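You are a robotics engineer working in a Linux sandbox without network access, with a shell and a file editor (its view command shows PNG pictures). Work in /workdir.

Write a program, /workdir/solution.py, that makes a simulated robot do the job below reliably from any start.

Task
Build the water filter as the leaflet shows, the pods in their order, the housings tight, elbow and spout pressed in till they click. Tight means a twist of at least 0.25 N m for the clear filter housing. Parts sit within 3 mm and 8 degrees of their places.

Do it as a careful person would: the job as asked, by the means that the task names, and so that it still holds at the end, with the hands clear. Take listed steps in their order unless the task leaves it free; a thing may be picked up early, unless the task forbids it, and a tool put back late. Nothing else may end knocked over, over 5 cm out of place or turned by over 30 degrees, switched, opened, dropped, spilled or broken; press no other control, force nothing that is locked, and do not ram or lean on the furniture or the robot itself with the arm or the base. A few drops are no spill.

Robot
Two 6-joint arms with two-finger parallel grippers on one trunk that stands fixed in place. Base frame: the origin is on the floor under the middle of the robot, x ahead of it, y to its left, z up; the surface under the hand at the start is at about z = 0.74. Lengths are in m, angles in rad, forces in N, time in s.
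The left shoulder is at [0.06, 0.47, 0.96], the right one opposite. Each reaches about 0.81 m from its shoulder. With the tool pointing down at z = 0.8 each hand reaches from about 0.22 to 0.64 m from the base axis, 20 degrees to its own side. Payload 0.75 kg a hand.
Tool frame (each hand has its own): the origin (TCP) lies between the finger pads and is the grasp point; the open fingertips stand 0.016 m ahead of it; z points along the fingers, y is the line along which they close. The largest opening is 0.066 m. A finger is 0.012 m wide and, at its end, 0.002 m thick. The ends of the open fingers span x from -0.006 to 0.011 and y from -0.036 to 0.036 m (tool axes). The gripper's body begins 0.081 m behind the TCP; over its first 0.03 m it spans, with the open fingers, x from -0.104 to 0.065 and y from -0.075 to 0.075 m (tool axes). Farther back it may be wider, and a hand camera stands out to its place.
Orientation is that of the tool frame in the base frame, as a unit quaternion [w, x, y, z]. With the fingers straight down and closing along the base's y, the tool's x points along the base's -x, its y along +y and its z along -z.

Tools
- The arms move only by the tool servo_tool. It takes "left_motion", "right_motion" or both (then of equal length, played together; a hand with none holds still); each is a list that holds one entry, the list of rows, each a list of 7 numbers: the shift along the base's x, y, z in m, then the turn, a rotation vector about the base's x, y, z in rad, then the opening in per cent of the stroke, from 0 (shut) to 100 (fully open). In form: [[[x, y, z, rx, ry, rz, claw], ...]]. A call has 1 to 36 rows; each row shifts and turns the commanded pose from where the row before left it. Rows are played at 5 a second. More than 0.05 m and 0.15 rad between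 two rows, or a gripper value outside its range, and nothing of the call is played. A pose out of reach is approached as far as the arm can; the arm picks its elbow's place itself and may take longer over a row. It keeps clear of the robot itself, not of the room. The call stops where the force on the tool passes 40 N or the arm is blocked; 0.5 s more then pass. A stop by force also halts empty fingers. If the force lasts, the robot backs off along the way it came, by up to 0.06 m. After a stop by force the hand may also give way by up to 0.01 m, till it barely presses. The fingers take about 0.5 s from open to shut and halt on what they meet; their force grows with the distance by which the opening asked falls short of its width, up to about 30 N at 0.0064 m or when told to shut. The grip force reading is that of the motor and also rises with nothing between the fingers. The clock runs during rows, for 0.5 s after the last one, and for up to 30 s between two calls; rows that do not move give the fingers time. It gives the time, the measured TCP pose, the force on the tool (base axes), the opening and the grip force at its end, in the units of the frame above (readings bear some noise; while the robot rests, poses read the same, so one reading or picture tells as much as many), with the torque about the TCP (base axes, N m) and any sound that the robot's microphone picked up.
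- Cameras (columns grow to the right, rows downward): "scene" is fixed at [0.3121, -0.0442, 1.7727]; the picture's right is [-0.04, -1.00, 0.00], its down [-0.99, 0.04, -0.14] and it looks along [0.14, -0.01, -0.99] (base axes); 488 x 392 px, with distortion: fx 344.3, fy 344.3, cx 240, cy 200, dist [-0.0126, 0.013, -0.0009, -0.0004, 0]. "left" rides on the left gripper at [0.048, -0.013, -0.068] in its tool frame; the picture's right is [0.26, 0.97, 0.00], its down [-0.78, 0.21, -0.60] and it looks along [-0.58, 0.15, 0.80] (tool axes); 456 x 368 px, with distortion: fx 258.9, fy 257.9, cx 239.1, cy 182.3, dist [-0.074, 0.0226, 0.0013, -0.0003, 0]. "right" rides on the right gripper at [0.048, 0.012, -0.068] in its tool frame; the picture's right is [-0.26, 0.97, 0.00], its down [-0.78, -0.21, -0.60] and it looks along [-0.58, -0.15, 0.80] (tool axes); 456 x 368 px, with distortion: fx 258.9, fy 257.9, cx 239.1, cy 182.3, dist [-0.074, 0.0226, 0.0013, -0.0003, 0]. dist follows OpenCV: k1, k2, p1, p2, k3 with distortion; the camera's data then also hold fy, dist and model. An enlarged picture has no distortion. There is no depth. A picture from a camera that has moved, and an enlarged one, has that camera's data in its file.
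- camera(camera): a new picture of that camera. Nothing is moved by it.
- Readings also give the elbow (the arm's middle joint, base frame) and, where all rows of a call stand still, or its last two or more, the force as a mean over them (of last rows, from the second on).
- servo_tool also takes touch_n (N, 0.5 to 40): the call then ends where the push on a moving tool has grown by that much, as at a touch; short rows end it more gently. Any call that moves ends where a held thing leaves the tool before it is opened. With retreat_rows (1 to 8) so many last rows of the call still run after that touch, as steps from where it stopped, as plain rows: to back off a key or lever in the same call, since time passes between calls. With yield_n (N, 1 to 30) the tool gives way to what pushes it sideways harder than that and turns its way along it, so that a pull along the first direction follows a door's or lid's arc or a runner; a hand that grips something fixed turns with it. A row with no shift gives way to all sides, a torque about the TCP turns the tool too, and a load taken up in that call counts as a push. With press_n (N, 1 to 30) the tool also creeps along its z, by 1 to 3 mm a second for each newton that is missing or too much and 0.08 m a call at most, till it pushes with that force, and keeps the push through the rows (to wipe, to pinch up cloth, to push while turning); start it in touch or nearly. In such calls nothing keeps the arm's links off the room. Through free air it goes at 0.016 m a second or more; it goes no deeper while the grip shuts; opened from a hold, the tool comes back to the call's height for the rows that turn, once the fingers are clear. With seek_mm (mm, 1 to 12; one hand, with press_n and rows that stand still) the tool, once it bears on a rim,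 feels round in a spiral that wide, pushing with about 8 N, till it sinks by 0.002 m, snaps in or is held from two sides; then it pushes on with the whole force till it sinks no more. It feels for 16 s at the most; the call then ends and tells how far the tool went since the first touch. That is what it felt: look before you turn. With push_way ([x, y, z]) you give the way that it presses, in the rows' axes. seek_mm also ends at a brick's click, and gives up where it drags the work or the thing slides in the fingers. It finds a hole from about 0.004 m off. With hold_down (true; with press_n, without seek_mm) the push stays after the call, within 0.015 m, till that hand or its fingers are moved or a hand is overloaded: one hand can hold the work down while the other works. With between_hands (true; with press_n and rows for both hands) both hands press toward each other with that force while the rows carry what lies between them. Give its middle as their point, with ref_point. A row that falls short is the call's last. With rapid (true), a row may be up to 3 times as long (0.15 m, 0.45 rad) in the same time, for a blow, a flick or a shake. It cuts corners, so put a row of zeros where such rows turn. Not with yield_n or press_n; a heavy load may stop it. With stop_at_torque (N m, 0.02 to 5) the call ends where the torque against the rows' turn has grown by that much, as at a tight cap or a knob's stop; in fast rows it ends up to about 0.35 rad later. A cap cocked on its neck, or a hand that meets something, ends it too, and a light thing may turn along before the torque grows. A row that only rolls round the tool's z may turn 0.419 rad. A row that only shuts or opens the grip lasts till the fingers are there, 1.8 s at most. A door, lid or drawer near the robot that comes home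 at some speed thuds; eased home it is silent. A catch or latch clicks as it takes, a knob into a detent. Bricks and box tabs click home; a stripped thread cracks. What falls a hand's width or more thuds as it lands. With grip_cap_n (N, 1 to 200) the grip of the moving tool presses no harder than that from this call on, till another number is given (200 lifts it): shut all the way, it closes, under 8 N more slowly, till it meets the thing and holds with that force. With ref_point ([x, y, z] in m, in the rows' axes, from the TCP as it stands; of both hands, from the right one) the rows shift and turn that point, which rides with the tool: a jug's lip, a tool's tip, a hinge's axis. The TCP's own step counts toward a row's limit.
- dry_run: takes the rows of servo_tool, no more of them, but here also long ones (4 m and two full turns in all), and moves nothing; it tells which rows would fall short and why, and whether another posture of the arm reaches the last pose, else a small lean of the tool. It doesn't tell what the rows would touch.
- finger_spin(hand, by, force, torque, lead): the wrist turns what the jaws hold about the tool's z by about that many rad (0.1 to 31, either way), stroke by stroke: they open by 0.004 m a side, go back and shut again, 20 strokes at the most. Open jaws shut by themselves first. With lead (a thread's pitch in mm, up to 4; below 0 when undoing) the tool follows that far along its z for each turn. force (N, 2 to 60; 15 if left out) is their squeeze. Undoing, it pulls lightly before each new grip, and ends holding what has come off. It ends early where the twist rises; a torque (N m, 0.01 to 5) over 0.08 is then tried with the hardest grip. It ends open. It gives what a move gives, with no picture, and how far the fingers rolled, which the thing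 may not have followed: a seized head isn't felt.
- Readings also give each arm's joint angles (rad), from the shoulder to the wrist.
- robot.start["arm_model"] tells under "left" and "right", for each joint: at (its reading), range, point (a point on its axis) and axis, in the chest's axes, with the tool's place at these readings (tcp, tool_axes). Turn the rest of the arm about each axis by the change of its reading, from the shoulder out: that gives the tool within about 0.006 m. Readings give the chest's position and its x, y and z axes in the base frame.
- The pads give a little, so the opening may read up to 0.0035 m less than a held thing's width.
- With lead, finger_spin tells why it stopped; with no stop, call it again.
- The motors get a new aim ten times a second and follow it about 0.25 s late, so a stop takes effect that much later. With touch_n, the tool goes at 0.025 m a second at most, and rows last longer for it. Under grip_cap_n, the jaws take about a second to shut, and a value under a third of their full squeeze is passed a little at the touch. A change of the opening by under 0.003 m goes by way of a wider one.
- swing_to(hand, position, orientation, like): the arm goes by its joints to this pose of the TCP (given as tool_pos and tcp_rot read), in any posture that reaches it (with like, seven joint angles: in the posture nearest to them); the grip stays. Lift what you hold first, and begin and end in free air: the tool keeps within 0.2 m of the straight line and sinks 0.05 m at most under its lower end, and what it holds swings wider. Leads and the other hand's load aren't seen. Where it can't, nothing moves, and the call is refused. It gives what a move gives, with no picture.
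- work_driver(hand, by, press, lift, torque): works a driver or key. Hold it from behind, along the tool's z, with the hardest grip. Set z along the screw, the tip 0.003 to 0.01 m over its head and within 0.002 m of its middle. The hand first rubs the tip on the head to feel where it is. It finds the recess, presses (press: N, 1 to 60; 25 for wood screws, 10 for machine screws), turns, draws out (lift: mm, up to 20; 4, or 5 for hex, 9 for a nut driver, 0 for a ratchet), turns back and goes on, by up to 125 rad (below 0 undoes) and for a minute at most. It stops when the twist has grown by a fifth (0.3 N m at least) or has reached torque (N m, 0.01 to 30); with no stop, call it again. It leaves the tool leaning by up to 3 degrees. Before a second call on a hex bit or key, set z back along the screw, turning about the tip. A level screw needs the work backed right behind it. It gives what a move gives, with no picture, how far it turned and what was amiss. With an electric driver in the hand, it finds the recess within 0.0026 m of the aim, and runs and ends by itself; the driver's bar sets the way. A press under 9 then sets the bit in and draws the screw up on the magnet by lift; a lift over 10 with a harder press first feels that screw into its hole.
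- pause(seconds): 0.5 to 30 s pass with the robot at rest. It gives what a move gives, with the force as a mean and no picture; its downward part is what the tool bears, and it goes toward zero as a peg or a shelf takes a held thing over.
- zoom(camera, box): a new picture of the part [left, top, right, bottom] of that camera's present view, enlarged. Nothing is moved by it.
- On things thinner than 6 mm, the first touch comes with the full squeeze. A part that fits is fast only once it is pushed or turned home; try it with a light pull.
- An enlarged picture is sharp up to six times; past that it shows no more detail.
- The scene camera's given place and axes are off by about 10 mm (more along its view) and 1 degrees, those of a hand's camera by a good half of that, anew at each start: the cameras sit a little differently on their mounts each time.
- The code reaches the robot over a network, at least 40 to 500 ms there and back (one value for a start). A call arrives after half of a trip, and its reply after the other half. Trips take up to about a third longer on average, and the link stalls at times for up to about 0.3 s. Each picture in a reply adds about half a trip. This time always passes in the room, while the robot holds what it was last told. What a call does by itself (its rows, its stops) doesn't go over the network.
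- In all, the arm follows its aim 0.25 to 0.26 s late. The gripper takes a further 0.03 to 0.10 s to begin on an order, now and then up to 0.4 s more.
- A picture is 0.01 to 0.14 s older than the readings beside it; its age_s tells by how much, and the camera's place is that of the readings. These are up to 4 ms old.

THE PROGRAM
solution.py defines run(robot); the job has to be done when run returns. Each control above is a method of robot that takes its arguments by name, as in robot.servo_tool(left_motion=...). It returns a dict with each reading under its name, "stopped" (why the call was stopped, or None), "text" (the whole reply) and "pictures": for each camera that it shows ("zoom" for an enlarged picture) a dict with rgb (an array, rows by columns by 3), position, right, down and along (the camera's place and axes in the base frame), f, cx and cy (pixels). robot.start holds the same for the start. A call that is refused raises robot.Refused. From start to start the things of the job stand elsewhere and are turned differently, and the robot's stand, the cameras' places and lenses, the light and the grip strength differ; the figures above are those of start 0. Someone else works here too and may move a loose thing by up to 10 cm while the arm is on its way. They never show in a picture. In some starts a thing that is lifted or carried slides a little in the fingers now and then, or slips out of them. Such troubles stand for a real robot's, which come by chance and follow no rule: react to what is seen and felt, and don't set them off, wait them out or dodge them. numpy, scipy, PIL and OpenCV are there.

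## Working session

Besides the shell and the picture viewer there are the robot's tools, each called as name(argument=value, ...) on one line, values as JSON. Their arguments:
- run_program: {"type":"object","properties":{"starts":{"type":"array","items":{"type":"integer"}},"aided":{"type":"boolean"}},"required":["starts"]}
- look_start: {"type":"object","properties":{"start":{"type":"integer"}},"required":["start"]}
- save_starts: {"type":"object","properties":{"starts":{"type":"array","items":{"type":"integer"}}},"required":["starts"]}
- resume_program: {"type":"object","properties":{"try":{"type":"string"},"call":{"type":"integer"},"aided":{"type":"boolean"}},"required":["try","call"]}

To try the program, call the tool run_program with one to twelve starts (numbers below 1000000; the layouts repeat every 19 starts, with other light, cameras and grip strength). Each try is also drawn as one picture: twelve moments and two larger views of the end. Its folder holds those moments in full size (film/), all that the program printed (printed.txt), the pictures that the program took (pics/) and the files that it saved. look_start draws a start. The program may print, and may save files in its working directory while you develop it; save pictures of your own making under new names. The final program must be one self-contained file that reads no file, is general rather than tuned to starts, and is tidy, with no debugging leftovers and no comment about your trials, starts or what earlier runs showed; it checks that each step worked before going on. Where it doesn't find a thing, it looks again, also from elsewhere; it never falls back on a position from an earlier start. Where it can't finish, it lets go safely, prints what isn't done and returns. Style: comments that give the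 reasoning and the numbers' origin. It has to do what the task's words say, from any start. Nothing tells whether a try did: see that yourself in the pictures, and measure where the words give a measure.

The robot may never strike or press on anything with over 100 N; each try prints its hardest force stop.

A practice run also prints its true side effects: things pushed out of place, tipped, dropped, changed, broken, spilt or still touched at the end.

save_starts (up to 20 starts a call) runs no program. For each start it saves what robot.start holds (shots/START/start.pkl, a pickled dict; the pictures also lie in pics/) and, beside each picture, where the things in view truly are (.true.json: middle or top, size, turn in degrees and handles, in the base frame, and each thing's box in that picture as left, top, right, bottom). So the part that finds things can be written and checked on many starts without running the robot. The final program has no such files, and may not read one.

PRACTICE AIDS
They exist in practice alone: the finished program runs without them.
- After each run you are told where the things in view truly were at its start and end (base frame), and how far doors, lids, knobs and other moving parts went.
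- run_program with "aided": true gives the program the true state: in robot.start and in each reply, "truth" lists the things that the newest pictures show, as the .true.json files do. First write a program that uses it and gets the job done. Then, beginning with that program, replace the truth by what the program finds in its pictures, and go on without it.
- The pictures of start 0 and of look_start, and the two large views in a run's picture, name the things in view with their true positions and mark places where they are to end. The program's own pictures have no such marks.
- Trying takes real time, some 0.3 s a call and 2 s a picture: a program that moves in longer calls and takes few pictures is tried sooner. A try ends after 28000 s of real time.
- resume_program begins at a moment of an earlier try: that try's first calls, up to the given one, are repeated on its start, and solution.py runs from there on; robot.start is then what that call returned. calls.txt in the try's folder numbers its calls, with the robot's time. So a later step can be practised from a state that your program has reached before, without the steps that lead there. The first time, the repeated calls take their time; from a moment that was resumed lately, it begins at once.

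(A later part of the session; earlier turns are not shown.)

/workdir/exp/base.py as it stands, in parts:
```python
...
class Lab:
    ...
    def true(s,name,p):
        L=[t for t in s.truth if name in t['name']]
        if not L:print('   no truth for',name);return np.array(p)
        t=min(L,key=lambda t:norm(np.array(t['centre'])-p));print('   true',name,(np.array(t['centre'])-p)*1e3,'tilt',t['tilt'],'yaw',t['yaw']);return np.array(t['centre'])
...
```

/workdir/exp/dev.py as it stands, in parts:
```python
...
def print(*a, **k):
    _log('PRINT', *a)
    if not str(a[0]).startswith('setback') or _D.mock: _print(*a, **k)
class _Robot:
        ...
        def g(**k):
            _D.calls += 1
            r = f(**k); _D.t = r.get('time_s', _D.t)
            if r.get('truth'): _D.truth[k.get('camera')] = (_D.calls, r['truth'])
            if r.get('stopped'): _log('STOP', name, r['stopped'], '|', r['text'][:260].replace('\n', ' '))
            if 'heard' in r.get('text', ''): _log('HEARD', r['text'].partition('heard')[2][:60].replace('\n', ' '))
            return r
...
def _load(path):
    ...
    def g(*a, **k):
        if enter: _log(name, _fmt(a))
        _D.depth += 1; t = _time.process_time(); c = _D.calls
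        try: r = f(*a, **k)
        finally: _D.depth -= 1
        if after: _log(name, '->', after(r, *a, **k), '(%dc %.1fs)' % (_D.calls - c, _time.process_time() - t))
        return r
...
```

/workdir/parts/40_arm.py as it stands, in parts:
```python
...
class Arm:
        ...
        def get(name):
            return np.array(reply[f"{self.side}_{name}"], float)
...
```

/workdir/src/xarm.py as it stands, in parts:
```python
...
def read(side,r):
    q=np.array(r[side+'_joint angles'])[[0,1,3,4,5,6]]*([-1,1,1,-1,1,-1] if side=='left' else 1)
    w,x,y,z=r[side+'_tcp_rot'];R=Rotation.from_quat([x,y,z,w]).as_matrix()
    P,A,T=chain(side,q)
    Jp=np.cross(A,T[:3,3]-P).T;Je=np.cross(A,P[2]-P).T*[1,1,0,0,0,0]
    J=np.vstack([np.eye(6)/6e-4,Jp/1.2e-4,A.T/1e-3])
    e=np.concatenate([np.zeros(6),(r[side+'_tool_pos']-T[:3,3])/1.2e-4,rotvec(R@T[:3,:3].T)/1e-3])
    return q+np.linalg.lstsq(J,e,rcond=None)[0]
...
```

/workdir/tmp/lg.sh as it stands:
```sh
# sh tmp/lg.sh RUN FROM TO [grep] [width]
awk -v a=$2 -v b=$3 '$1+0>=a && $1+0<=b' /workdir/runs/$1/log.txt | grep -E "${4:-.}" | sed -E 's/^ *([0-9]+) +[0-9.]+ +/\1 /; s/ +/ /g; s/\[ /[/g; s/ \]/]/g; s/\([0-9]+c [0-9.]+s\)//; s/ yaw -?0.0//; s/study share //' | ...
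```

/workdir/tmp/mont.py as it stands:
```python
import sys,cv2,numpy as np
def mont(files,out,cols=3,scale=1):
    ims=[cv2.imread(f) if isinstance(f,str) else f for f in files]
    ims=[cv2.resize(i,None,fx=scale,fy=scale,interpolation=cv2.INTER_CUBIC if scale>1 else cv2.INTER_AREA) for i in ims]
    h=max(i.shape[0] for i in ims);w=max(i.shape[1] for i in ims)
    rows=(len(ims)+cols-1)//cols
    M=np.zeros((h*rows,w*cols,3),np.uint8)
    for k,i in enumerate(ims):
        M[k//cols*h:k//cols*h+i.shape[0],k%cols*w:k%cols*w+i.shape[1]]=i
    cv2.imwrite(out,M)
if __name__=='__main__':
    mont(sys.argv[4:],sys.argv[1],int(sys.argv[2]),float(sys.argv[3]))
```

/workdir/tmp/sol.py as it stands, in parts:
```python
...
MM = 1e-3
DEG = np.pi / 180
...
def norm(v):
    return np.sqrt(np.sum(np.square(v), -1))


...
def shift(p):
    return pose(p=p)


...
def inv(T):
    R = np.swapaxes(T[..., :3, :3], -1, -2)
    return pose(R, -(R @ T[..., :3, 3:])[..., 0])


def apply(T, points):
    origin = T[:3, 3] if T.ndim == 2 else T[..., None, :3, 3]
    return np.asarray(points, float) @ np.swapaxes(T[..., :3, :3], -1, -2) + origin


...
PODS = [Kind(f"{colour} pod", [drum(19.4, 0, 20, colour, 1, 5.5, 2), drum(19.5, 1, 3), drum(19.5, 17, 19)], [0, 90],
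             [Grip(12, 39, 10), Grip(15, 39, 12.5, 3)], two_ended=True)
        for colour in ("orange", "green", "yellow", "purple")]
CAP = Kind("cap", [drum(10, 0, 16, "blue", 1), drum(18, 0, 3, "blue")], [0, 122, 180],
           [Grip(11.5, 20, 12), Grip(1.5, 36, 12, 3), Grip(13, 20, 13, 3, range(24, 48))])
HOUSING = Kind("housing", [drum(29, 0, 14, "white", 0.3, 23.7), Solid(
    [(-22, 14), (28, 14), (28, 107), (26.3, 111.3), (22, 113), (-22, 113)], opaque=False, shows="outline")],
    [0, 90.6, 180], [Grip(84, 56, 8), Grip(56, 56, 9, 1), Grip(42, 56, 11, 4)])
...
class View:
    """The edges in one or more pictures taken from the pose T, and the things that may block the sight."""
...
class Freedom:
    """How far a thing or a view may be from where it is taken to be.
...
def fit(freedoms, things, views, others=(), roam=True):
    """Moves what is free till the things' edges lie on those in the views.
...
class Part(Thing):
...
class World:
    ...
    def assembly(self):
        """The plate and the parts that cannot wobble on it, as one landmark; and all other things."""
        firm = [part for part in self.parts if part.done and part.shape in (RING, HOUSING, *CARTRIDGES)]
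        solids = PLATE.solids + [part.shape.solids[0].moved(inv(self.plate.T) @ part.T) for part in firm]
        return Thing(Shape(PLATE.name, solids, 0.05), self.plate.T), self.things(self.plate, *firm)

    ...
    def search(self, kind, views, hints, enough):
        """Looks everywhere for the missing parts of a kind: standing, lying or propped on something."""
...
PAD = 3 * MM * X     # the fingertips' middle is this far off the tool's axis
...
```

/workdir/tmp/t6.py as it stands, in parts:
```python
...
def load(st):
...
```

View /workdir/tmp/a.png

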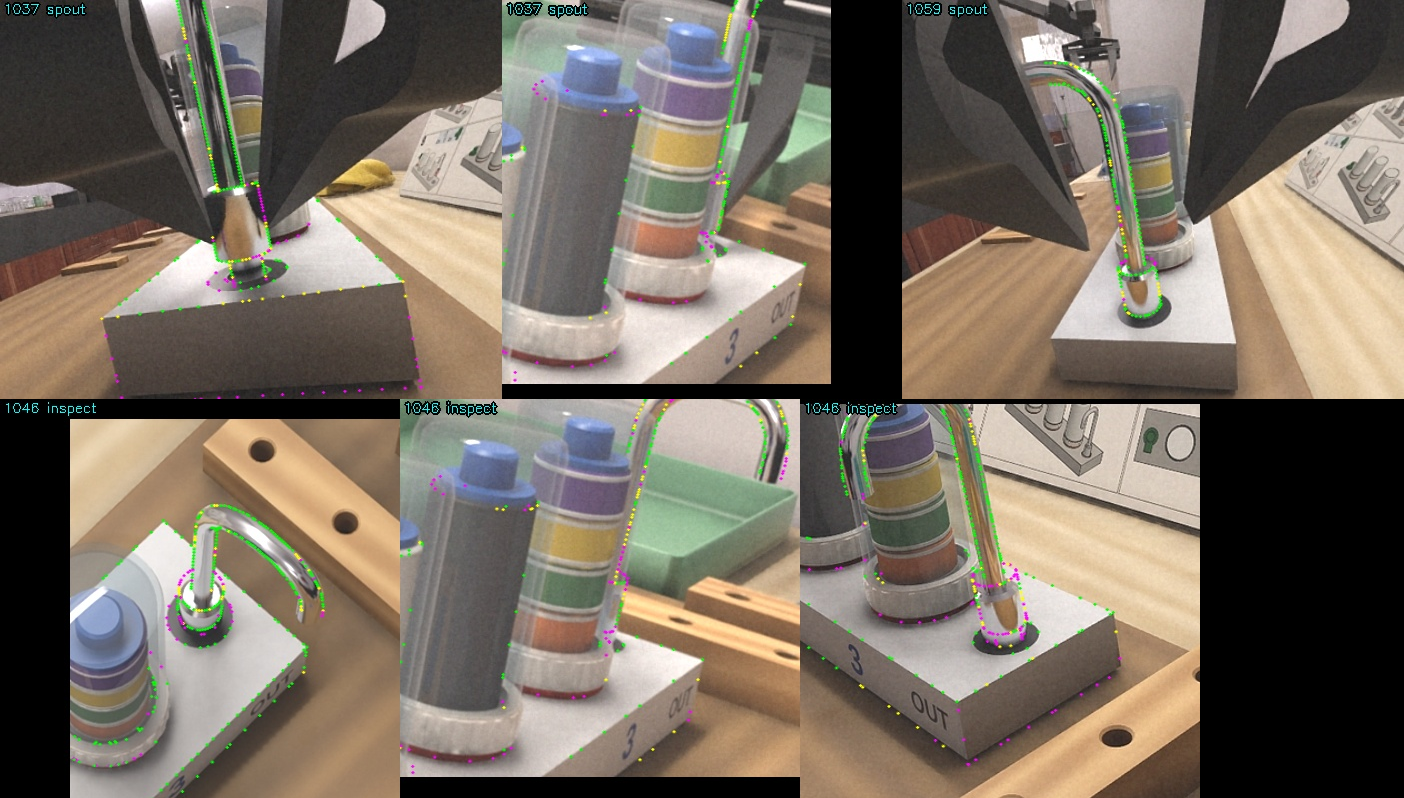

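```bash
cd /workdir && python - <<'E'
import json,glob
seen={}
for f in glob.glob('shots/*/pics/*.true.json'):
    d=json.load(open(f));L=d if isinstance(d,list) else d.get('things',d)
    for t in L:
        if isinstance(t,dict) and t['name'] not in seen and any(w in t['name'] for w in('spout','elbow','cap','housing','tube','ring')):seen[t['name']]=1;print({k:v for k,v in t.items() if k!='box'})
E
sh tmp/lg.sh 027_start21 1753 1790 'study|grip|HEARD|press|inspect|twist|stroke' 190;sh tmp/lg.sh 027_start27 1030 1047 'study|grip|HEARD|press|inspect|twist|stroke' 190; sh tmp/lg.sh 027_start27 1722 1740 'study|grip|HEARD|press|inspect|twist|stroke' 190; ls runs/027_start27 | grep -v ck_; grep -n -E '^ *(1039|1040|1405|1406|1732|1733)\b' runs/027_start27/calls.txt | cut -c1-400
```

```text
{'name': 'red sealing ring', 'centre': [0.34, 0.17, 0.762], 'size': [0.056, 0.056, 0.004], 'yaw': -90.0, 'tilt': 0, 'foot_top_z': [0.76, 0.764]}
{'name': 'steel core tube', 'centre': [0.48, -0.265, 0.809], 'size': [0.01, 0.01, 0.103], 'yaw': -90.0, 'tilt': 0, 'foot_top_z': [0.758, 0.861]}
{'name': 'blue end cap', 'centre': [0.332, 0.26, 0.76], 'size': [0.036, 0.036, 0.016], 'yaw': 129.0, 'tilt': 0, 'foot_top_z': [0.752, 0.768]}
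{'name': 'clear filter housing', 'centre': [0.533, 0.285, 0.808], 'size': [0.058, 0.058, 0.113], 'yaw': -103.0, 'tilt': 0, 'foot_top_z': [0.752, 0.865]}
1753 inspect spout True share 0.55 tilt 2.5 | vs mouth [-0.1 1.2 -15.5] foot [-0.1 1.1 2.5] yaw 5.1 
1761 [0.71] | spout d[1.9 -4. -1.4] r2.2 tilt 3.9 
1763 [0.7] | spout d[0.5 0.3 -0.8] r2.1 tilt 3.9 
1765 [0.68] | spout d[0.2 -0.5 -0.7] r1.5 tilt 3.2 
1767 HEARD : snap
1767 grip -> w 18.4 
1768 HEARD : pop
1769 [0.72] | spout d[0.4 -0.8 -1.8] r5.4 tilt 4.7 
1772 [0.6 0.56] | spout d[-0.4 1.4 -0.7] r2.5 tilt 2.7 | plate [0.1 -1.3 -0.4 1.6] cam [1.2 1.1 3.5] | vs mouth [-2.6 2.4 14.3] foot [-2.6 2.3 32.3] yaw 0.3 
1776 [0.64 0.54] | spout d[-0.1 0.5 -0.2] r0.7 tilt 0.6 | plate [-0.2 0. 0.1 0.3] cam [0.8 1.6 3.7] | vs mouth [0.3 0. 7.9] foot [0.3 -0. 25.9] yaw 0.4 
1779 [0.63 0.51] | spout d[0.3 -1.3 0.1] r1.2 tilt 0.9 | plate [0.1 0.2 -0.1 0.9] cam [1.4 0.5 3.1] | vs mouth [0.6 -2.7 -8.9] foot [0.6 -2.7 9.1] yaw -0.4 
1783 grip -> w 38.2 
1788 inspect spout True share 0.57 tilt 2.9 | vs mouth [0.9 -0.2 -10.] foot [0.9 -0.2 8.] yaw 12.3 
1032 [0.69] | elbow d[0.4 -1.3 0.1] r1.7 tilt 1.0 
1034 grip -> w 36.1 
1035 twist -> -3 off [-0.4 0.5 -1.] 0.4deg Mz 0.07 F [-9.4 4.2 1.] 
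1037 [0.46 0.53] | elbow d[0.3 -0.5 0.2] r0.3 tilt 1.1 | plate [-0.8 -0.5 0.6 -8.] cam [0.4 2.3 -0.8] | vs mouth [-0.5 -1.7 -18.] foot [-0.4 -1.7 0.] yaw -1.9 
1037 [0.46 0.54] | elbow d[0.3 -0.5 0.2] r0.3 tilt 1.1 | plate [-0.1 -0. 0. -0.7] cam [0.1 0.5 -0.1] | vs mouth [-0.5 -1.7 -18.] foot [-0.4 -1.7 0.] yaw -1.9 
1039 HEARD : snap
1040 HEARD : pop
1040 press -> True 
1041 grip -> w 55.0 
1046 inspect elbow True share 0.59 tilt 1.3 | vs mouth [0.8 -0. -18.8] foot [0.9 -0. -0.8] yaw -0.6 
1725 [0.64] | spout d[0.6 -0.1 0.6] r3.0 tilt 5.4 
1728 grip -> w 18.9 
1729 twist -> 6 off [0.9 0.1 2.2] 0.1deg Mz -0.11 F [-8.8 -4.6 0.7] 
1731 [0.71 0.57] | spout d[1.4 0.1 -1.6] r8.4 tilt 2.8 | plate [0.6 -0.2 0.3 -3.2] cam [-2.9 -3.4 1.2] | vs mouth [-0.5 1.4 -16.8] foot [-0.4 1.3 1.2] yaw 0.3 
1732 HEARD : snap
1733 press -> True 
1734 grip -> w 37.8 
1739 inspect spout True share 0.65 tilt 0.3 | vs mouth [0.2 0.1 -16.2] foot [0.3 0.1 1.8] yaw -8.4 
calls.txt
film
film.png
log.txt
pics
printed.txt
solution.py
v
1039:1039 1658.8 s servo_tool
1040:1040 1660.1 s servo_tool
1405:1405 2089.9 s servo_tool
1406:1406 2091.4 s servo_tool
1732:1732 2464.7 s servo_tool
1733:1733 2465.9 s servo_tool
```

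```bash
cd /workdir && for r in 20 21 23 24 27 28 29; do echo -n "$r: "; sh tmp/lg.sh 027_start$r 0 900 'inspect (tube|.*pod|cap|.*cartr)' 200 | sed -E 's/vs mouth \[[^]]*\]//; s/^[0-9]+ inspect (...)[a-z ]* True share [0-9.]+ tilt/\1/; s/ \|  foot //' | tr -d '\n'; echo; done; cat > tmp/c4.py <<'E'
exec(open('/workdir/tmp/dl.py').read())
from collections import defaultdict
View.__init__=lambda s,*a:None
for r in '20 21 23 24 27 28 29'.split():
    D=defaultdict(list)
    for f in sorted(glob.glob(f'runs/027_start{r}/v/[01]*.pkl'))[:230:2]:
        h,views,fr,cur=_load(f)
        if isinstance(h,World) or not h.part or len(views)<2:continue
        k=h.part.shape;g=min(k.grips,key=lambda g:abs(g.width*MM-h.width))
        z=np.clip(apply(inv(h.hold),PAD+.01*Z)[2],0,k.length)
        D[h.arm.side[0],k.name.split()[-1][:4]].append((apply(h.hold,z*Z+g.aside*MM*X)[1]*1e3,h.hold[1,2]/DEG))
    print(r,' '.join('%s%s %.1f/%.1f'%(*k,*np.median(v,0)) for k,v in sorted(D.items())))
E
time python tmp/c4.py
```

```text
20: tub 0.3[0.3 0.6 0.9] tub 0.2[0.4 0.3 0.1] tub 0.3[0.1 0. 0.1] whi 0.3[1.5 -0.6 0.7] bla 0.3[0.9 0.4 -0.2] ora 0.1[0.5 0.1 0.1] gre 0.7[-0.5 1.2 0.1] yel 0.8[-0.2 1.9 -0.] pur 0.4[-0.2 1.8 -0.1] cap 0.3[0.5 -1.8 0.3] cap 0.4[1.8 -0.6 0.2] 
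21: tub 0.4[-0.2 -0.2 0.9] tub 0.5[-0.3 0.2 0.4] tub 0.4[0.1 -0.3 0.5] whi 0.4[1.3 -0.1 0.8] bla 0.5[0. 1.1 0.] ora 0.3[0.3 -0.6 0.1] gre 1.3[-0.7 -0.6 0.2] yel 1.2[-0.8 -0.1 -0.] pur 1.4[-0.1 0.8 0.] cap 0.4[1.1 -0.2 0.4] cap 0.8[-0.2 1.8 0.1] cap 1.2[0.7 0.1 -0.6] 
23: tub 0.5[-0.2 0.2 0.5] tub 0.5[0.2 -0.2 0.2] tub 0.4[-0. -0.5 -0.] whi 0.4[-1.1 -0.3 0.4] bla 0.4[0.3 1.3 -0.] ora 0.8[-0.3 -1.4 0.1] gre 0.8[-1. 0.6 0.] yel 1.0[-1.2 0.9 0.1] pur 0.7[-0.6 -0.9 -0.] cap 0.1[0. -1.5 0.4] cap 0.2[-0.2 1. 0.3] cap 1.0[0.6 -0.7 -0.6] 
24: tub 0.1[0.3 0.4 0.3] tub 0.3[0.4 0.3 -0.2] tub 0.4[0.1 0.1 0.2] whi 0.3[1.3 -0.5 0.6] bla 0.2[-0.6 0.5 -0.2] ora 0.3[-0.2 0.8 -0.1] gre 0.5[-0.9 0.4 -0.2] yel 0.6[-1. 0.6 -0.2] pur 1.0[-3.5 0.7 -0.2] pur 0.8[0.2 1.5 -0.4] cap 0.5[1.6 -0.1 0.4] cap 0.3[1.1 -0.3 0.1] cap 0.7[-0.6 1.1 -0.7] 
27: tub 0.3[0. -0. 0.7] tub 0.3[0.1 0.5 0.5] tub 0.3[-0.2 -0.4 0.4] whi 0.5[0.5 -0.5 0.8] bla 0.4[-1.7 0.2 -0.1] ora 0.7[-0.7 1.3 0.1] gre 0.5[-0.6 1.4 -0.] yel 0.1[0.2 0.5 -0.1] pur 1.0[-0.5 0.7 0.] cap 0.3[0.2 0.1 0.4] cap 0.2[0.1 0.4 0.3] cap 0.7[-1.2 0.5 -0.4] 
28: tub 0.5[0.1 0.1 0.5] tub 0.7[-0.2 0.2 0.2] tub 0.5[-0.2 -0.5 1.1] whi 0.4[0.6 0.4 0.4] bla 0.7[0.6 1.1 0.1] ora 0.4[0.9 0.2 0.2] gre 0.6[2. 0.1 0.1] yel 1.3[1. -0.1 0.1] pur 1.0[-0.3 -2.4 0.] cap 0.8[-1. -0.1 0.4] cap 0.9[1.1 1.7 0.2] cap 2.2[-1. -1.2 -0.4] 
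29: tub 0.2[-0. -0.1 0.9] tub 0.3[0.6 0.2 0.1] tub 0.1[0.6 0.2 -0.1] whi 0.2[0.7 0.8 0.3] bla 0.1[-0.8 1.4 -0.2] ora 0.3[-0.2 -0.1 -0.1] gre 0.1[-1.3 0.6 -0.1] yel 1.0[1.3 -0.1 -0.2] pur 0.4[1.3 0.1 -0.1] cap 0.4[0.4 1.2 0.4] cap 0.4[0.4 1.1 0.2] cap 0.4[1.3 -0.4 -0.6] 
20 lcap -0.5/-0.2 lring -0.5/1.0 rcap 0.3/-0.4 rcart 0.4/0.5 rpod 0.3/-0.4 rring 0.3/-2.9 rtube 0.3/0.2
21 lcap -0.1/0.3 lelbo -0.6/1.4 lhous -0.3/0.7 lring -0.2/1.9 rcap 0.5/0.2 rcart 0.4/1.3 rhous 0.4/-1.0 rpod 0.3/0.1 rring 0.3/-3.1 rspou 0.3/0.1 rtube 0.2/0.2
23 lcap -0.9/-0.0 lcart -0.9/-1.0 lhous -1.0/-1.0 rcap -0.2/-0.4 rcart -0.3/-0.3 rhous -0.2/-0.0 rpod -0.4/0.2 rring -0.2/1.3 rtube -0.3/0.2
24 lcap -0.8/-0.1 lelbo -0.8/-0.5 lhous -1.0/-0.4 lring -0.7/-1.8 ltube -1.1/-0.5 rcap 0.1/-0.1 rcart 0.0/0.4 rhous 0.1/-0.4 rpod -0.1/-0.2 rring 0.0/0.3 rtube -0.0/-0.2
27 lcap -0.3/0.5 lelbo 0.2/-0.1 lhous -0.0/0.5 lring -0.2/2.6 rcap 0.5/-0.2 rcart 0.4/0.8 rhous 0.5/1.1 rpod 0.5/-0.4 rring 0.5/-1.8 rspou 0.6/0.4 rtube 0.4/0.3
28 lcap -0.7/0.2 lcart -0.9/-0.4 lring -0.8/2.0 rcap -0.0/-0.1 rcart -0.1/0.6 rpod -0.2/-0.1 rring -0.2/1.4 rtube -0.2/-0.0
29 lcap -0.7/-0.5 lcart -0.9/1.2 lhous -0.9/-0.1 lring -0.7/-1.5 rcap -0.1/-0.5 rcart -0.1/0.5 rhous -0.1/-0.4 rpod -0.2/0.1 rring -0.3/-2.5 rtube -0.3/-0.4
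real	0m4.167s
user	0m2.681s
sys	0m0.640s
```

```bash
cd /workdir && cat > tmp/c5.py <<'E'
exec(open('/workdir/tmp/dl.py').read())
import re
for r in '21 23 24 27 29'.split():
    L=open(f'runs/027_start{r}/log.txt').read().splitlines()
    o=r+': '
    for l in L:
        if not re.search('inspect (housing|cap|purple)',l):continue
        c=int(l.split()[0]);W,views,part,cur=_load(f'runs/027_start{r}/v/{c:04d}.pkl')
        if cur.y!=-90:continue
        base,others=W.assembly();o+='\n  %d t%s %s '%(c,l.split()[1],cur.kind.name[:3])
        for k,z in((PODS[0],14),(PODS[1],34),(PODS[2],54),(PODS[3],74),(CAP,94))[:4+(cur.kind is not PODS[3])]:
            T=W.plate.T@shift(MM*(-90*Y+z*Z));p=Part(k,T)
            sh=fit([Freedom(p,(2*MM,2*MM,.5*MM),0.005)],[p],views,[base]+[t for t in others if norm(t.middle-p.middle)>.008])[0]
            o+='%s %.2f '%((p.T-T)[:2,3]*1e3,sh)
        if cur.kind is HOUSING:o+=l.split('share')[1].split('|')[0]+l.split('foot')[1][:18]
    print(o)
E
time python tmp/c5.py
```

```text
21: 
  518 t846.4 pur [ 0.3 -0.4] 0.50 [-0.6  0.3] 0.56 [-0.5  0.7] 0.39 [-0.2  1. ] 0.70 
  616 t987.9 cap [ 0.4 -0.4] 0.51 [-0.4  0.4] 0.55 [-0.3  0.8] 0.54 [0.2 0.9] 0.52 [0.7 0.1] 0.73 
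  852 t1470.4 hou [-1.1  0.7] 0.33 [-1.3  0.9] 0.44 [-0.9  1.6] 0.41 [-0.4  1.3] 0.44 [-0.5  1.6] 0.40  0.63 tilt 1.2   [-0.3  0.   0.3] 
  894 t1600.8 hou [-1.3  0.2] 0.40 [-1.5  1.1] 0.45 [-1.7  1.4] 0.40 [-1.6  1. ] 0.45 [-1.5  1.3] 0.38  0.65 tilt 1.0   [-0.4  0.1 -6.5] 
23: 
  559 t896.5 pur [-0.3 -0.5] 0.48 [-0.7  1. ] 0.53 [-1.1  0.8] 0.44 [-0.5 -0.8] 0.72 
  663 t1058.3 cap [-0.3 -0.6] 0.49 [-0.6  0.8] 0.54 [-0.6  0.6] 0.55 [-0.1 -0.9] 0.54 [ 0.5 -0.6] 0.74 
  966 t1692.4 hou [-1.8  0.4] 0.31 [-2.1  0.5] 0.45 [-3.   0.9] 0.42 [-3.2  0.1] 0.44 [-4.2  0.3] 0.51  0.64 tilt 0.2   [0.2 0.1 0.1] yaw
  1017 t1841.4 hou [-0.9  0.1] 0.40 [-1.6  0.8] 0.46 [-2.6  1. ] 0.44 [-2.2  0.1] 0.44 [-3.5  0.5] 0.48  0.62 tilt 0.6   [-0.1  0.4 -6.6] 
24: 
  525 t884.5 pur [-0.1  0.7] 0.49 [-1.   0.6] 0.56 [-2.1  0.8] 0.41 [-3.5  0.8] 0.71 
  556 t927.3 pur [-0.1  0.7] 0.49 [-0.8  1. ] 0.54 [-0.4  1.9] 0.40 [0.2 1.6] 0.69 
  675 t1112.5 cap [-0.2  0.8] 0.49 [-0.9  1.1] 0.55 [-0.5  1.7] 0.50 [0.1 1.6] 0.54 [-0.7  1.1] 0.76 
  991 t1755.6 hou [3.2 0.8] 0.26 [-1.8  0.5] 0.44 [-2.3  0.9] 0.41 [-1.5  1.1] 0.43 [-2.1  1.2] 0.44  0.60 tilt 0.5   [-0.3 -0.4  0.5] 
  1047 t1913.2 hou [-1.4  0.5] 0.37 [-1.4  0.6] 0.42 [-2.5  0.7] 0.40 [-1.7  1. ] 0.40 [-1.8  1.1] 0.38  0.54 tilt 1.5   [-0.2 -0.3 -5.9] 
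27: 
  506 t711.6 pur [0.3 1. ] 0.49 [0.5 1.3] 0.53 [0.9 1.5] 0.39 [-0.5  0.9] 0.72 
  602 t834.3 cap [0.1 0.9] 0.49 [-0.1  1. ] 0.56 [0.7 1.2] 0.51 [-0.8  0.6] 0.54 [-1.3  0.5] 0.71 
  856 t1305.0 hou [-0.6  0.9] 0.26 [0.1 1. ] 0.45 [-0.7  0.7] 0.41 [-0.5  1.3] 0.45 [-0.5  1. ] 0.37  0.60 tilt 0.1   [-0.3 -0.1  0.6] 
  900 t1429.7 hou [0. 1.] 0.37 [0.3 1.2] 0.44 [0.  0.9] 0.41 [0.3 1.4] 0.41 [0.2 1.1] 0.34  0.61 tilt 0.2   [-0.5 -0.1 -6.1] 
29: 
  522 t727.8 pur [1.6 0.1] 0.50 [2.3 0. ] 0.56 [2.5 0.3] 0.41 [1.3 0.1] 0.72 
  619 t854.6 cap [1.5 0.2] 0.50 [2.2 0. ] 0.54 [2.  0.2] 0.53 [ 1.2 -0. ] 0.54 [ 1.3 -0.3] 0.70 
  844 t1278.9 hou [0.  0.4] 0.29 [0.8 0. ] 0.45 [ 1.1 -0. ] 0.43 [ 1.9 -0. ] 0.48 [1.9 0. ] 0.40  0.69 tilt 0.6   [-0.8  0.2  0.5] 
  892 t1405.1 hou [0.4 0.2] 0.39 [ 1.  -0.1] 0.45 [ 1.2 -0.2] 0.43 [ 1.4 -0.2] 0.45 [ 1.9 -0.2] 0.35  0.67 tilt 0.3   [-0.6  0.1 -6.1] 
real	0m16.408s
user	0m15.804s
sys	0m0.524s
```

```bash
cd /workdir && sh tmp/lg.sh 027_start23 940 966 'plan|study|grip|advance|core|settle' 215; for r in 21 23 24 27 29; do grep -A40 'insert . housing' runs/027_start$r/log.txt | grep -A1 'entered -> True' | grep advance | sed -E 's/.*off //; s/\([0-9].*//; s/ +/ /g' | tr '\n' ';'; echo; done
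```

```text
940 settle -> off [0.2 -0.2 0.2] 0.1deg trim [-2. -8. -0. 11. 4. -9.] 
941 [0.45] | housing d[2.4 1.4 1.4] r0.3 tilt 91.9 
942 advance -> off [0.5 -1.1 -0.2] 0.3deg F [-2.9 -2.4 3.2] 
943 grip -> w 55.2 
945 [0.61] | housing d[-2.4 -1. 2.9] r0.8 tilt 91.2 
949 [0.72 0.44] | housing d[-0.6 -0.7 0.3] r0.7 tilt 0.7 | plate [-2.1 -2.6 0.5 4.1] cam [-2.7 -2.3 -7.1] | vs mouth [-0.2 2.9 105.6] foot [-0.2 2.8 109.3] 
949 core purple pod share 0.46 tilt 0.3 top [-6.3 1.]
950 settle -> off [0.5 -0.8 -0.1] 0.2deg trim [1. -10. 4. 12. -4. -11.] 
952 [0.75 0.39] | housing d[-0.1 0. -0.] r0.1 tilt 0.2 | plate [0. -0.2 0.5 0.4] cam [-2.7 -1.7 -6.5] | vs mouth [-6.3 0.5 95.5] foot [-6.3 0.5 99.2] 
954 [0.74 0.39] | housing d[-0. -0. 0.] r0.0 tilt 0.2 | plate [0.5 0.2 0.4 -1.4] cam [-2.3 -1. -5.8] | vs mouth [-6.6 0.3 95.] foot [-6.6 0.3 98.7] 
955 settle -> off [0. -0.1 -0.6] 0.4deg trim [-1. -8. 0. 14. 7. -14.] 
957 [0.69 0.5] | housing d[-0.1 -0.1 -0.] r0.0 tilt 0.6 | plate [0.1 0.3 0. 0.5] cam [-2. -1.7 -6.3] | vs mouth [-0. -0.8 6.3] foot [-0. -0.8 10.] 
958 advance -> off [0.8 0.2 0.5] 0.2deg F [3.6 1.2 1.3] 
960 [0.68 0.48] | housing d[-0.8 0.1 -0.1] r0.7 tilt 0.4 | plate [-0.2 0. -0.1 -1.4] cam [-1.9 -1.8 -6.6] | vs mouth [0.1 0.5 -3.8] foot [0. 0.5 -0.1] 
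961 grip -> w 66.0 
```

```bash
cd /workdir && sh tmp/lg.sh 027_start22 0 133 'calibrate ->|plan|study|grip|hook|PRINT|STOP|advance' 190 | sed -E 's/foot \[[^]]*\]//'; cd runs/027_start22/v; ls *.jpg | tr '\n' ' '
```

```text
26 calibrate -> 0.43 [-6.5 -3.4 0.8] [-4.4 2.4 1.4 -5.2 24.5 -9.3] 
46 calibrate -> 0.49 [-21.6 -10.1 1.] [-10.8 1.4 -1.1 37.3 -35. 5.] 
69 plan -> left c3.3 [ring@[325. 165. 762.] t0 c1.5 hd3 tl20 q[-1. 0.5 2. 0.6 0.5 -1.5]] [ring@[534. 53. 789.] t0 c1.8 hd-30 tl20 q[-0.7 1. 0.9 0.1 0.9 -0.2]] True 
72 [0.8] | ring d[0.8 -1.2 1.7] r0.5 tilt 0.5 
74 [0.82] | ring d[0.3 -1.2 1.5] r0.6 tilt 0.6 
75 advance -> off [0.5 1.2 -2.2] 0.3deg F [-2.7 3.1 3.1] 
76 grip -> w 54.8 
78 [0.88] | ring d[1.1 -0.3 0.9] r1.1 tilt 0.9 
81 [0.91 0.67] | ring d[-0.1 0.1 -0.] r0.2 tilt 0.5 | plate [-0.7 -0.1 0.9 1.6] cam [-1.8 -3.4 0.5] | vs mouth [-0.3 2.1 14.1]  
85 [0.89 0.65] | ring d[-0. 0. 0.] r0.1 tilt 0.2 | plate [-0.1 -0.1 0. -0.9] cam [-1.6 -2.9 0.3] | vs mouth [-0. 0.8 8.6]  
89 hook -> off [2.2 -1.3 2.9] 0.4deg F [-11.5 9.4 4.] 
91 [0.66 0.62] | ring d[0. 0.1 0.1] r15.3 tilt 15.4 | plate [0. 0.1 -0.1 1.] cam [-1.7 -3. 0.5] | vs mouth [1.9 -1. -5.4]  
94 [0.88 0.67] | ring d[-0.3 0. 0.1] r0.5 tilt 16.2 | plate [0. 0.1 0.2 0.1] cam [-2. -4. 1.1] | vs mouth [1.3 -1.1 8.1]  
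98 [0.86 0.71] | ring d[0. -0. -0.] r0.0 tilt 0.3 | plate [-0.4 0.2 -0.1 -1.8] cam [-1.9 -2.9 0.5] | vs mouth [0.5 -0.3 6.7]  
102 hook -> off [6. -0.4 7.8] 0.9deg F [-6.4 6.6 4.6] 
105 [0.68 0.66] | ring d[-0. 0.1 0.1] r13.6 tilt 13.6 | plate [0.2 -0. 0.2 2.5] cam [-1.7 -2.8 0.8] | vs mouth [3.6 -2.2 -4.1]  
108 [0.84 0.67] | ring d[0. 0. -0.] r0.2 tilt 14.8 | plate [-0.4 0.2 -0.1 -1.2] cam [-1.4 -1.6 0.2] | vs mouth [-0.1 -0.1 7.7]  
109 PRINT setback: the left arm stopped: it fell short
112 [0.73] | ring d[0.2 -0. -0.2] r0.4 tilt 0.9 
117 grip -> w 66.0 
119 [0.58] | ring d[1.1 -1.2 -6.8] r6.6 tilt 5.3 
125 plan -> left c8.8 [ring@[429. 144. 756.] t5 c5.2 hd2 tl20 q[-0.8 0.6 1.7 0.4 0.6 -1.2]] [ring@[534. 53. 789.] t0 c3.6 hd-60 tl25 q[-0.7 0.9 1. -0.2 0.8 0.5]] True 
130 [0.7] | ring d[0.9 -0.5 0.1] r3.4 tilt 1.9 
131 advance -> off [0.3 -0.9 1.] 0.4deg F [-3.5 4.5 1.9] 
132 grip -> w 0.0 
132 PRINT setback: the fingers did not get the ring
133 grip -> w 18.0 
0072.jpg 0074.jpg 0078.jpg 0081.jpg 0085.jpg 0091.jpg 0094.jpg 0098.jpg 0105.jpg 0108.jpg 0112.jpg 0119.jpg 0130.jpg 0142.jpg 0145.jpg s0059.jpg s0064.jpg s0069.jpg s0125.jpg s0139.jpg 
```

```bash
cd /workdir && cat > tmp/row.py <<'E'
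"""python tmp/row.py SCALE RUN:call,call/call,call ... -> tmp/a.png (rows split by /)"""
import sys,cv2,numpy as np,glob
rows=[[]];run=None
for a in sys.argv[2:]:
    if a=='/':rows.append([]);continue
    if ':' in a:run,a=a.split(':')
    for c in a.split(','):
        n=c if c[0]=='s' else c.zfill(4+c.endswith('c'))
        i=cv2.imread(f'/workdir/runs/{run}/v/{n}.jpg');rows[-1].append(cv2.resize(i,(i.shape[1]*399//i.shape[0],399),interpolation=cv2.INTER_AREA))
rows=[np.hstack(r) for r in rows];w=max(r.shape[1] for r in rows);s=float(sys.argv[1])
cv2.imwrite('/workdir/tmp/a.png',cv2.resize(np.vstack([np.pad(r,((0,0),(0,w-r.shape[1]),(0,0))) for r in rows]),None,fx=s,fy=s,interpolation=cv2.INTER_AREA))
E
python tmp/row.py 0.85 027_start22:85,91 / 105,119,130; grep -h 'hook ->' runs/027_*/log.txt | sed -E 's/.*off //; s/ F.*//; s/ +/ /g' | tr '\n' ';'; sh tmp/lg.sh 027_start22 92 110 'settle|travel' 200
```

```text
[ 0.5 -0.7 0.8] 0.3deg;[0.9 0.8 0.6] 0.2deg;[0.9 0.8 2.9] 0.2deg;[ 0.7 -0.5 1.1] 0.4deg;[0.9 1.1 3.3] 0.8deg;[2. 1.7 4.1] 0.3deg;[0.5 0.5 0.2] 0.5deg;[ 2.2 -1.3 2.9] 0.4deg;[ 6. -0.4 7.8] 0.9deg;[0.7 0.5 1.1] 0.1deg;[0.6 0.3 1.6] 0.2deg;[0.4 0.2 0. ] 0.3deg;[ 0.9 -0.4 -0.6] 0.4deg;[-0.1 -0.3 -0.3] 0.5deg;[1. 0.9 0.3] 0.2deg;[ 0.5 -0.4 0. ] 0.5deg;[0.7 0.4 1.6] 0.2deg;[0.8 0.6 1.5] 0.2deg;[ 0.6 -0.9 0.2] 0.5deg;[1.2 0.7 1.8] 0.6deg;[0.4 0.2 1.9] 0.4deg;[ 0.9 -0.4 1.2] 0.3deg;[ 0.8 -0.1 2.2] 0.3deg;[0.9 0.4 0.4] 0.2deg;[ 0.5 -0.6 0.1] 0.6deg;[0.7 0.3 0.1] 0.7deg;[ 0.8 0.5 -0.8] 0.8deg;96 settle -> off [0.2 -0.1 -0.4] 0.2deg trim [-1. -7. -4. -12. 3. 7.] 
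```

View /workdir/tmp/a.png

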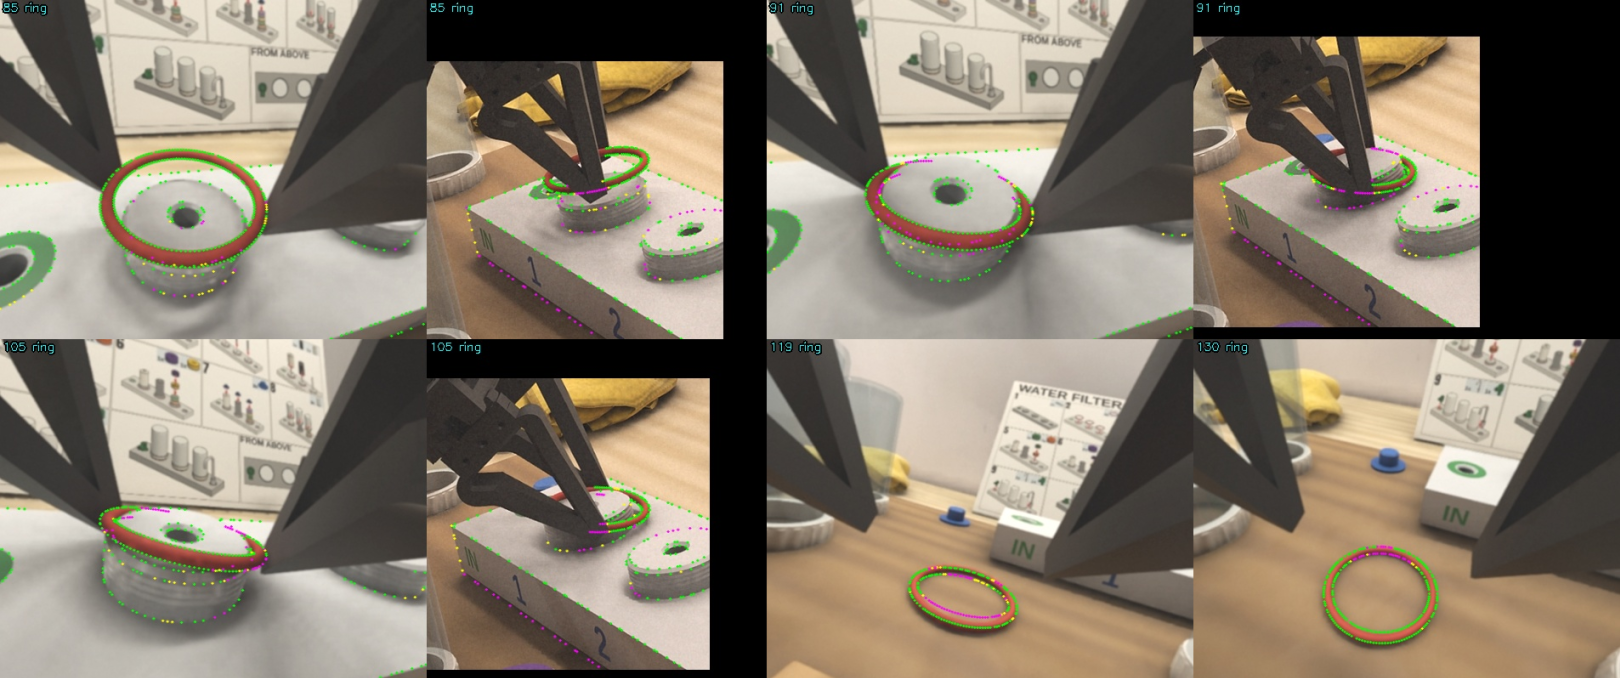

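```bash
cd /workdir && f(){ sh tmp/lg.sh $1 $2 $3 'plan|study|core|PRINT|STOP|advance' 200 | sed -E 's/foot \[[^]]*\]//; s/(white cartridge|purple pod)//g; s/\| plate.*cam/cam/'; }; f 027_start23 275 338; f 027_start27 478 487; f 027_start29 493 503; python tmp/row.py 0.8 027_start23:290c,299 / 027_start27:479c,487 2>&1 | tail -1; ls runs/027_start23/v/02[89]*c.jpg runs/027_start27/v/04[78]*c.jpg
```

```text
277 [0.54] |  d[0. -0.3 -0.8] r1.2 tilt 0.2 
281 [0.62 0.64] |  d[1. 0.3 0.7] r0.4 tilt 0.7 cam [1.2 2.8 1.3] | vs mouth [-25.4 -45.2 11.9]  
281 core tube share 0.74 tilt 1.1 top [-1.1 1.7]
286 [0.66 0.62] |  d[0.2 -0. -0.2] r0.6 tilt 0.5 cam [0.5 3.2 0.8] | vs mouth [0.1 2.2 9.5]  
291 [0.67 0.63] |  d[-0.1 0. 1.3] r0.5 tilt 0.3 cam [0.4 2.4 2.1] | vs mouth [-1.6 2.8 8.]  
294 [0.7 0.65] |  d[-0. -0.1 0.2] r0.5 tilt 0.4 cam [1.1 0.8 1.7] | vs mouth [-0. -0.3 6.9]  
296 advance -> off [0.9 4.1 11.8] 1.9deg F [3.2 3.3 8.8] 
299 [0.66 0.65] |  d[0.2 0.1 -1.2] r0.1 tilt 1.8 cam [1.2 0.8 0.4] | vs mouth [1.6 3.5 3.9]  
303 [0.67 0.7] |  d[-0.7 -0.2 -0.8] r0.4 tilt 0.5 cam [2.7 -2.4 -0.4] | vs mouth [-29.1 -44.1 11.2]  
303 core tube share 0.70 tilt 2.1 top [2.4 -3.]
306 [0.67 0.64] |  d[0.3 0.1 1.4] r0.0 tilt 0.2 cam [0.9 0.7 1.] | vs mouth [-0.8 0.4 8.2]  
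308 advance -> off [1.7 3.4 12.5] 2.0deg F [0.8 1.5 8.5] 
311 [0.7 0.63] |  d[0.2 0. -1.2] r0.2 tilt 1.5 cam [1.1 0.2 -0.1] | vs mouth [2.1 2.9 3.8]  
315 [0.66 0.72] |  d[-0.4 -0.1 -0.1] r0.4 tilt 0.4 cam [2.6 -2.4 -0.9] | vs mouth [-28.3 -43.2 13.4]  
315 core tube share 0.69 tilt 0.8 top [1.1 -1.1]
318 [0.67 0.64] |  d[0.3 0. 0.8] r0.3 tilt 0.3 cam [0.4 0.8 0.6] | vs mouth [0.1 0.4 8.9]  
320 advance -> off [0.8 4.6 12.7] 1.9deg F [0.9 1.4 7.2] 
323 [0.68 0.65] |  d[-0.1 -0. -0.6] r0.5 tilt 1.8 cam [1.6 -0.8 -0.5] | vs mouth [2.7 2.4 3.6]  
327 [0.63 0.7] |  d[0.1 0. -0.1] r0.8 tilt 0.8 cam [2.8 -2.2 -0.4] | vs mouth [-27.7 -42.9 10.9]  
327 core tube share 0.71 tilt 3.0 top [-2.6 4.9]
331 [0.7 0.64] |  d[0. 0. 1.7] r0.8 tilt 1.0 cam [-0. 1.7 1.9] | vs mouth [-0.5 0.4 7.1]  
333 advance -> off [-1.6 2.2 0.3] 0.5deg F [0.9 2.1 2.1] 
335 [0.65 0.63] |  d[0.1 -0.1 2.5] r0.4 tilt 0.3 cam [0.5 0.4 1.5] | vs mouth [-1.9 3.1 -5.9]  
338 advance -> off [-2.5 5.8 6.4] 1.7deg F [-2.1 -1.3 6.4] 
338 PRINT setback: the  has gone astray
478 [0.68 0.67] |  d[-0.4 -0.3 -0.] r0.8 tilt 0.7 cam [-1. -1.3 0.3] | vs mouth [-8.6 -52. 13.5]  
478 core tube share 0.62 tilt 4.1 top [3.3 -6.7]
482 [0.68 0.67] |  d[-0.2 -0.2 0.2] r0.1 tilt 0.2 cam [-2. -0.7 0.2] | vs mouth [0.7 -0.7 5.6]  
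484 advance -> off [4.8 3.2 8.6] 1.8deg F [5.8 3.2 10.3] 
487 [0.69 0.69] |  d[0.1 0. -0.1] r0.1 tilt 1.9 cam [-1.8 -0.7 0.1] | vs mouth [2.7 3.3 0.2]  
493 [0.7 0.69] |  d[-0.1 0. -0.] r0.1 tilt 0.1 cam [-3. -0.3 2.4] | vs mouth [1.2 -0.7 8.4]  
498 [0.7 0.68] |  d[0. -0. -0.] r0.1 tilt 0.1 cam [-3. -0.1 2.3] | vs mouth [0.3 -0.2 8.4]  
500 advance -> off [6. 1.7 8.6] 1.8deg F [3.8 2.1 8.9] 
503 [0.7 0.67] |  d[-0.1 -0. 0.1] r0.1 tilt 1.7 cam [-3.3 -1.1 2.3] | vs mouth [6.4 1.8 -0.1]  
AttributeError: 'NoneType' object has no attribute 'shape'
runs/027_start23/v/0281c.jpg
runs/027_start27/v/0478c.jpg
```

```bash
cd /workdir && sh tmp/lg.sh 027_start23 262 278 'plan|study' 220; python tmp/row.py 0.85 027_start23:281c,294 / 299,335 / 027_start27:482 027_start29:498
```

```text
267 plan -> right c4.8 [white cartridge@[711. -357. 780.] t0 c3.3 hd-46 tl55 q[0.4 1.1 0.8 -1. 1.1 1.7]] [white cartridge@[595. 15. 836.] t0 c1.5 hd20 tl55 q[0.8 1. 0.9 -0.9 0.5 1.1]] True 
271 [0.68] | white cartridge d[-1.8 3.8 -0.1] r1.0 tilt 1.0 
273 [0.68] | white cartridge d[-1.6 4. -0.3] r1.1 tilt 1.1 
277 [0.54] | white cartridge d[0. -0.3 -0.8] r1.2 tilt 0.2 
```

View /workdir/tmp/a.png

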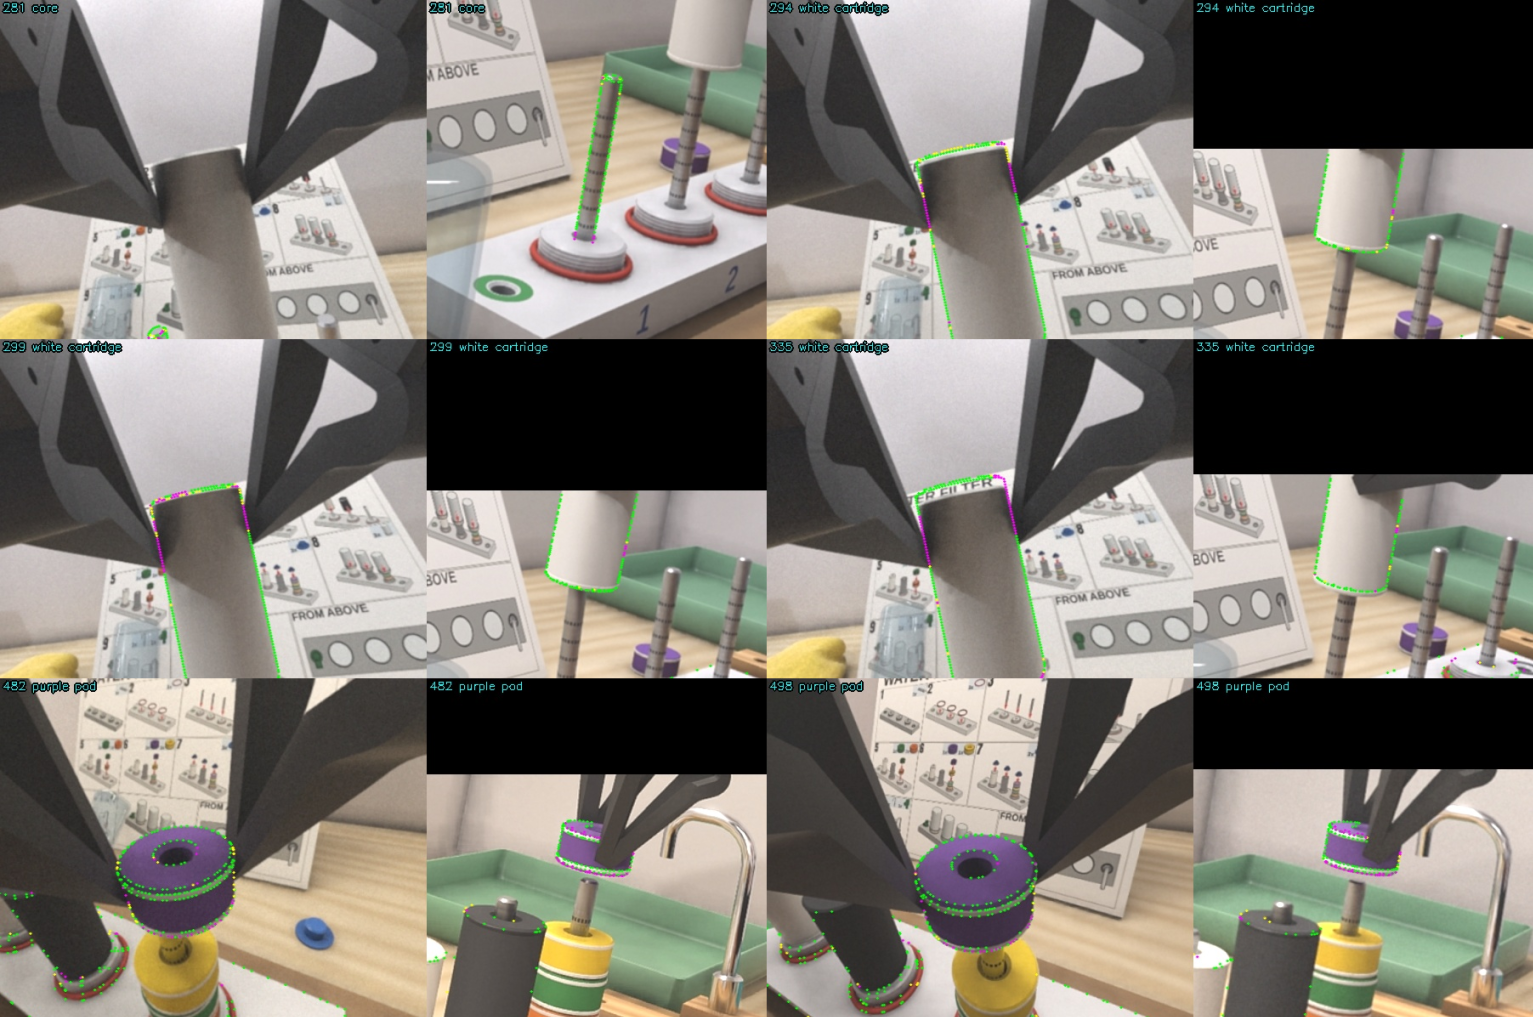

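```bash
cd /workdir && ls runs/027_start29/v/04[89]*c.jpg; python tmp/row.py 1 027_start27:478c 027_start29:$(ls runs/027_start29/v/04[89]*c.jpg | head -1 | sed -E 's/.*\/0(...c).*/\1/'); for r in 20 21 23 24 27 28 29; do grep 'core tube' runs/027_start$r/log.txt | sed -E 's/.*share //; s/ tilt//; s/top //; s/ +/ /g' | tr '\n' ';'; echo; done
```

```text
runs/027_start29/v/0489c.jpg
0.74 1.4 [-0.5 2.6];0.74 0.2 [0. 0.4];0.72 0.2 [ 0.1 -0.2];0.63 0.3 [ 0.1 -0.3];0.59 0.3 [-0.6 0.6];0.53 0.9 [-0.8 1.7];
0.74 1.1 [ 1. -1.7];0.69 0.5 [ 0.2 -0.8];0.72 0.5 [ 0.3 -1.3];0.69 0.6 [ 0.5 -1.3];0.61 0.2 [ 0.2 -0.4];0.55 0.2 [-0.1 0.5];
0.74 1.1 [-1.1 1.7];0.70 2.1 [ 2.4 -3. ];0.69 0.8 [ 1.1 -1.1];0.71 3.0 [-2.6 4.9];0.72 0.4 [ 0.1 -0.9];0.72 0.4 [ 1. -0.5];0.71 0.7 [ 0.4 -1.2];0.67 0.8 [ 0.6 -1.4];0.62 0.6 [-0.5 1. ];0.57 1.2 [-1.5 1.9];
0.73 0.9 [ 1.4 -0.9];0.71 0.4 [-0. 0.9];0.73 0.5 [1.2 0.2];0.68 0.8 [0.9 1.2];0.64 0.6 [0.2 1. ];0.65 0.2 [0.1 0.4];0.63 1.6 [-2.9 0.6];
0.77 0.8 [ 0.8 -1.2];0.74 0.2 [0. 0.4];0.73 4.6 [-6.1 -5.1];0.72 3.4 [-3.9 4.4];0.63 0.4 [-0. 0.7];0.62 4.1 [ 3.3 -6.7];0.56 1.3 [1.6 2.5];
0.75 0.1 [0.2 0.3];0.71 0.3 [-0.2 -0.6];0.71 0.4 [ 0. -1.1];0.67 3.0 [4.5 2.3];0.57 3.8 [5.9 2.7];0.57 1.1 [1.7 0.2];
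0.73 0.4 [0.7 0.5];0.69 0.1 [ 0.2 -0.1];0.73 0.6 [ 1.5 -0.3];0.75 0.7 [ 1.7 -1. ];0.59 1.1 [-1.8 1. ];0.58 1.4 [-0.4 2.7];0.59 1.8 [3.3 0.8];
```

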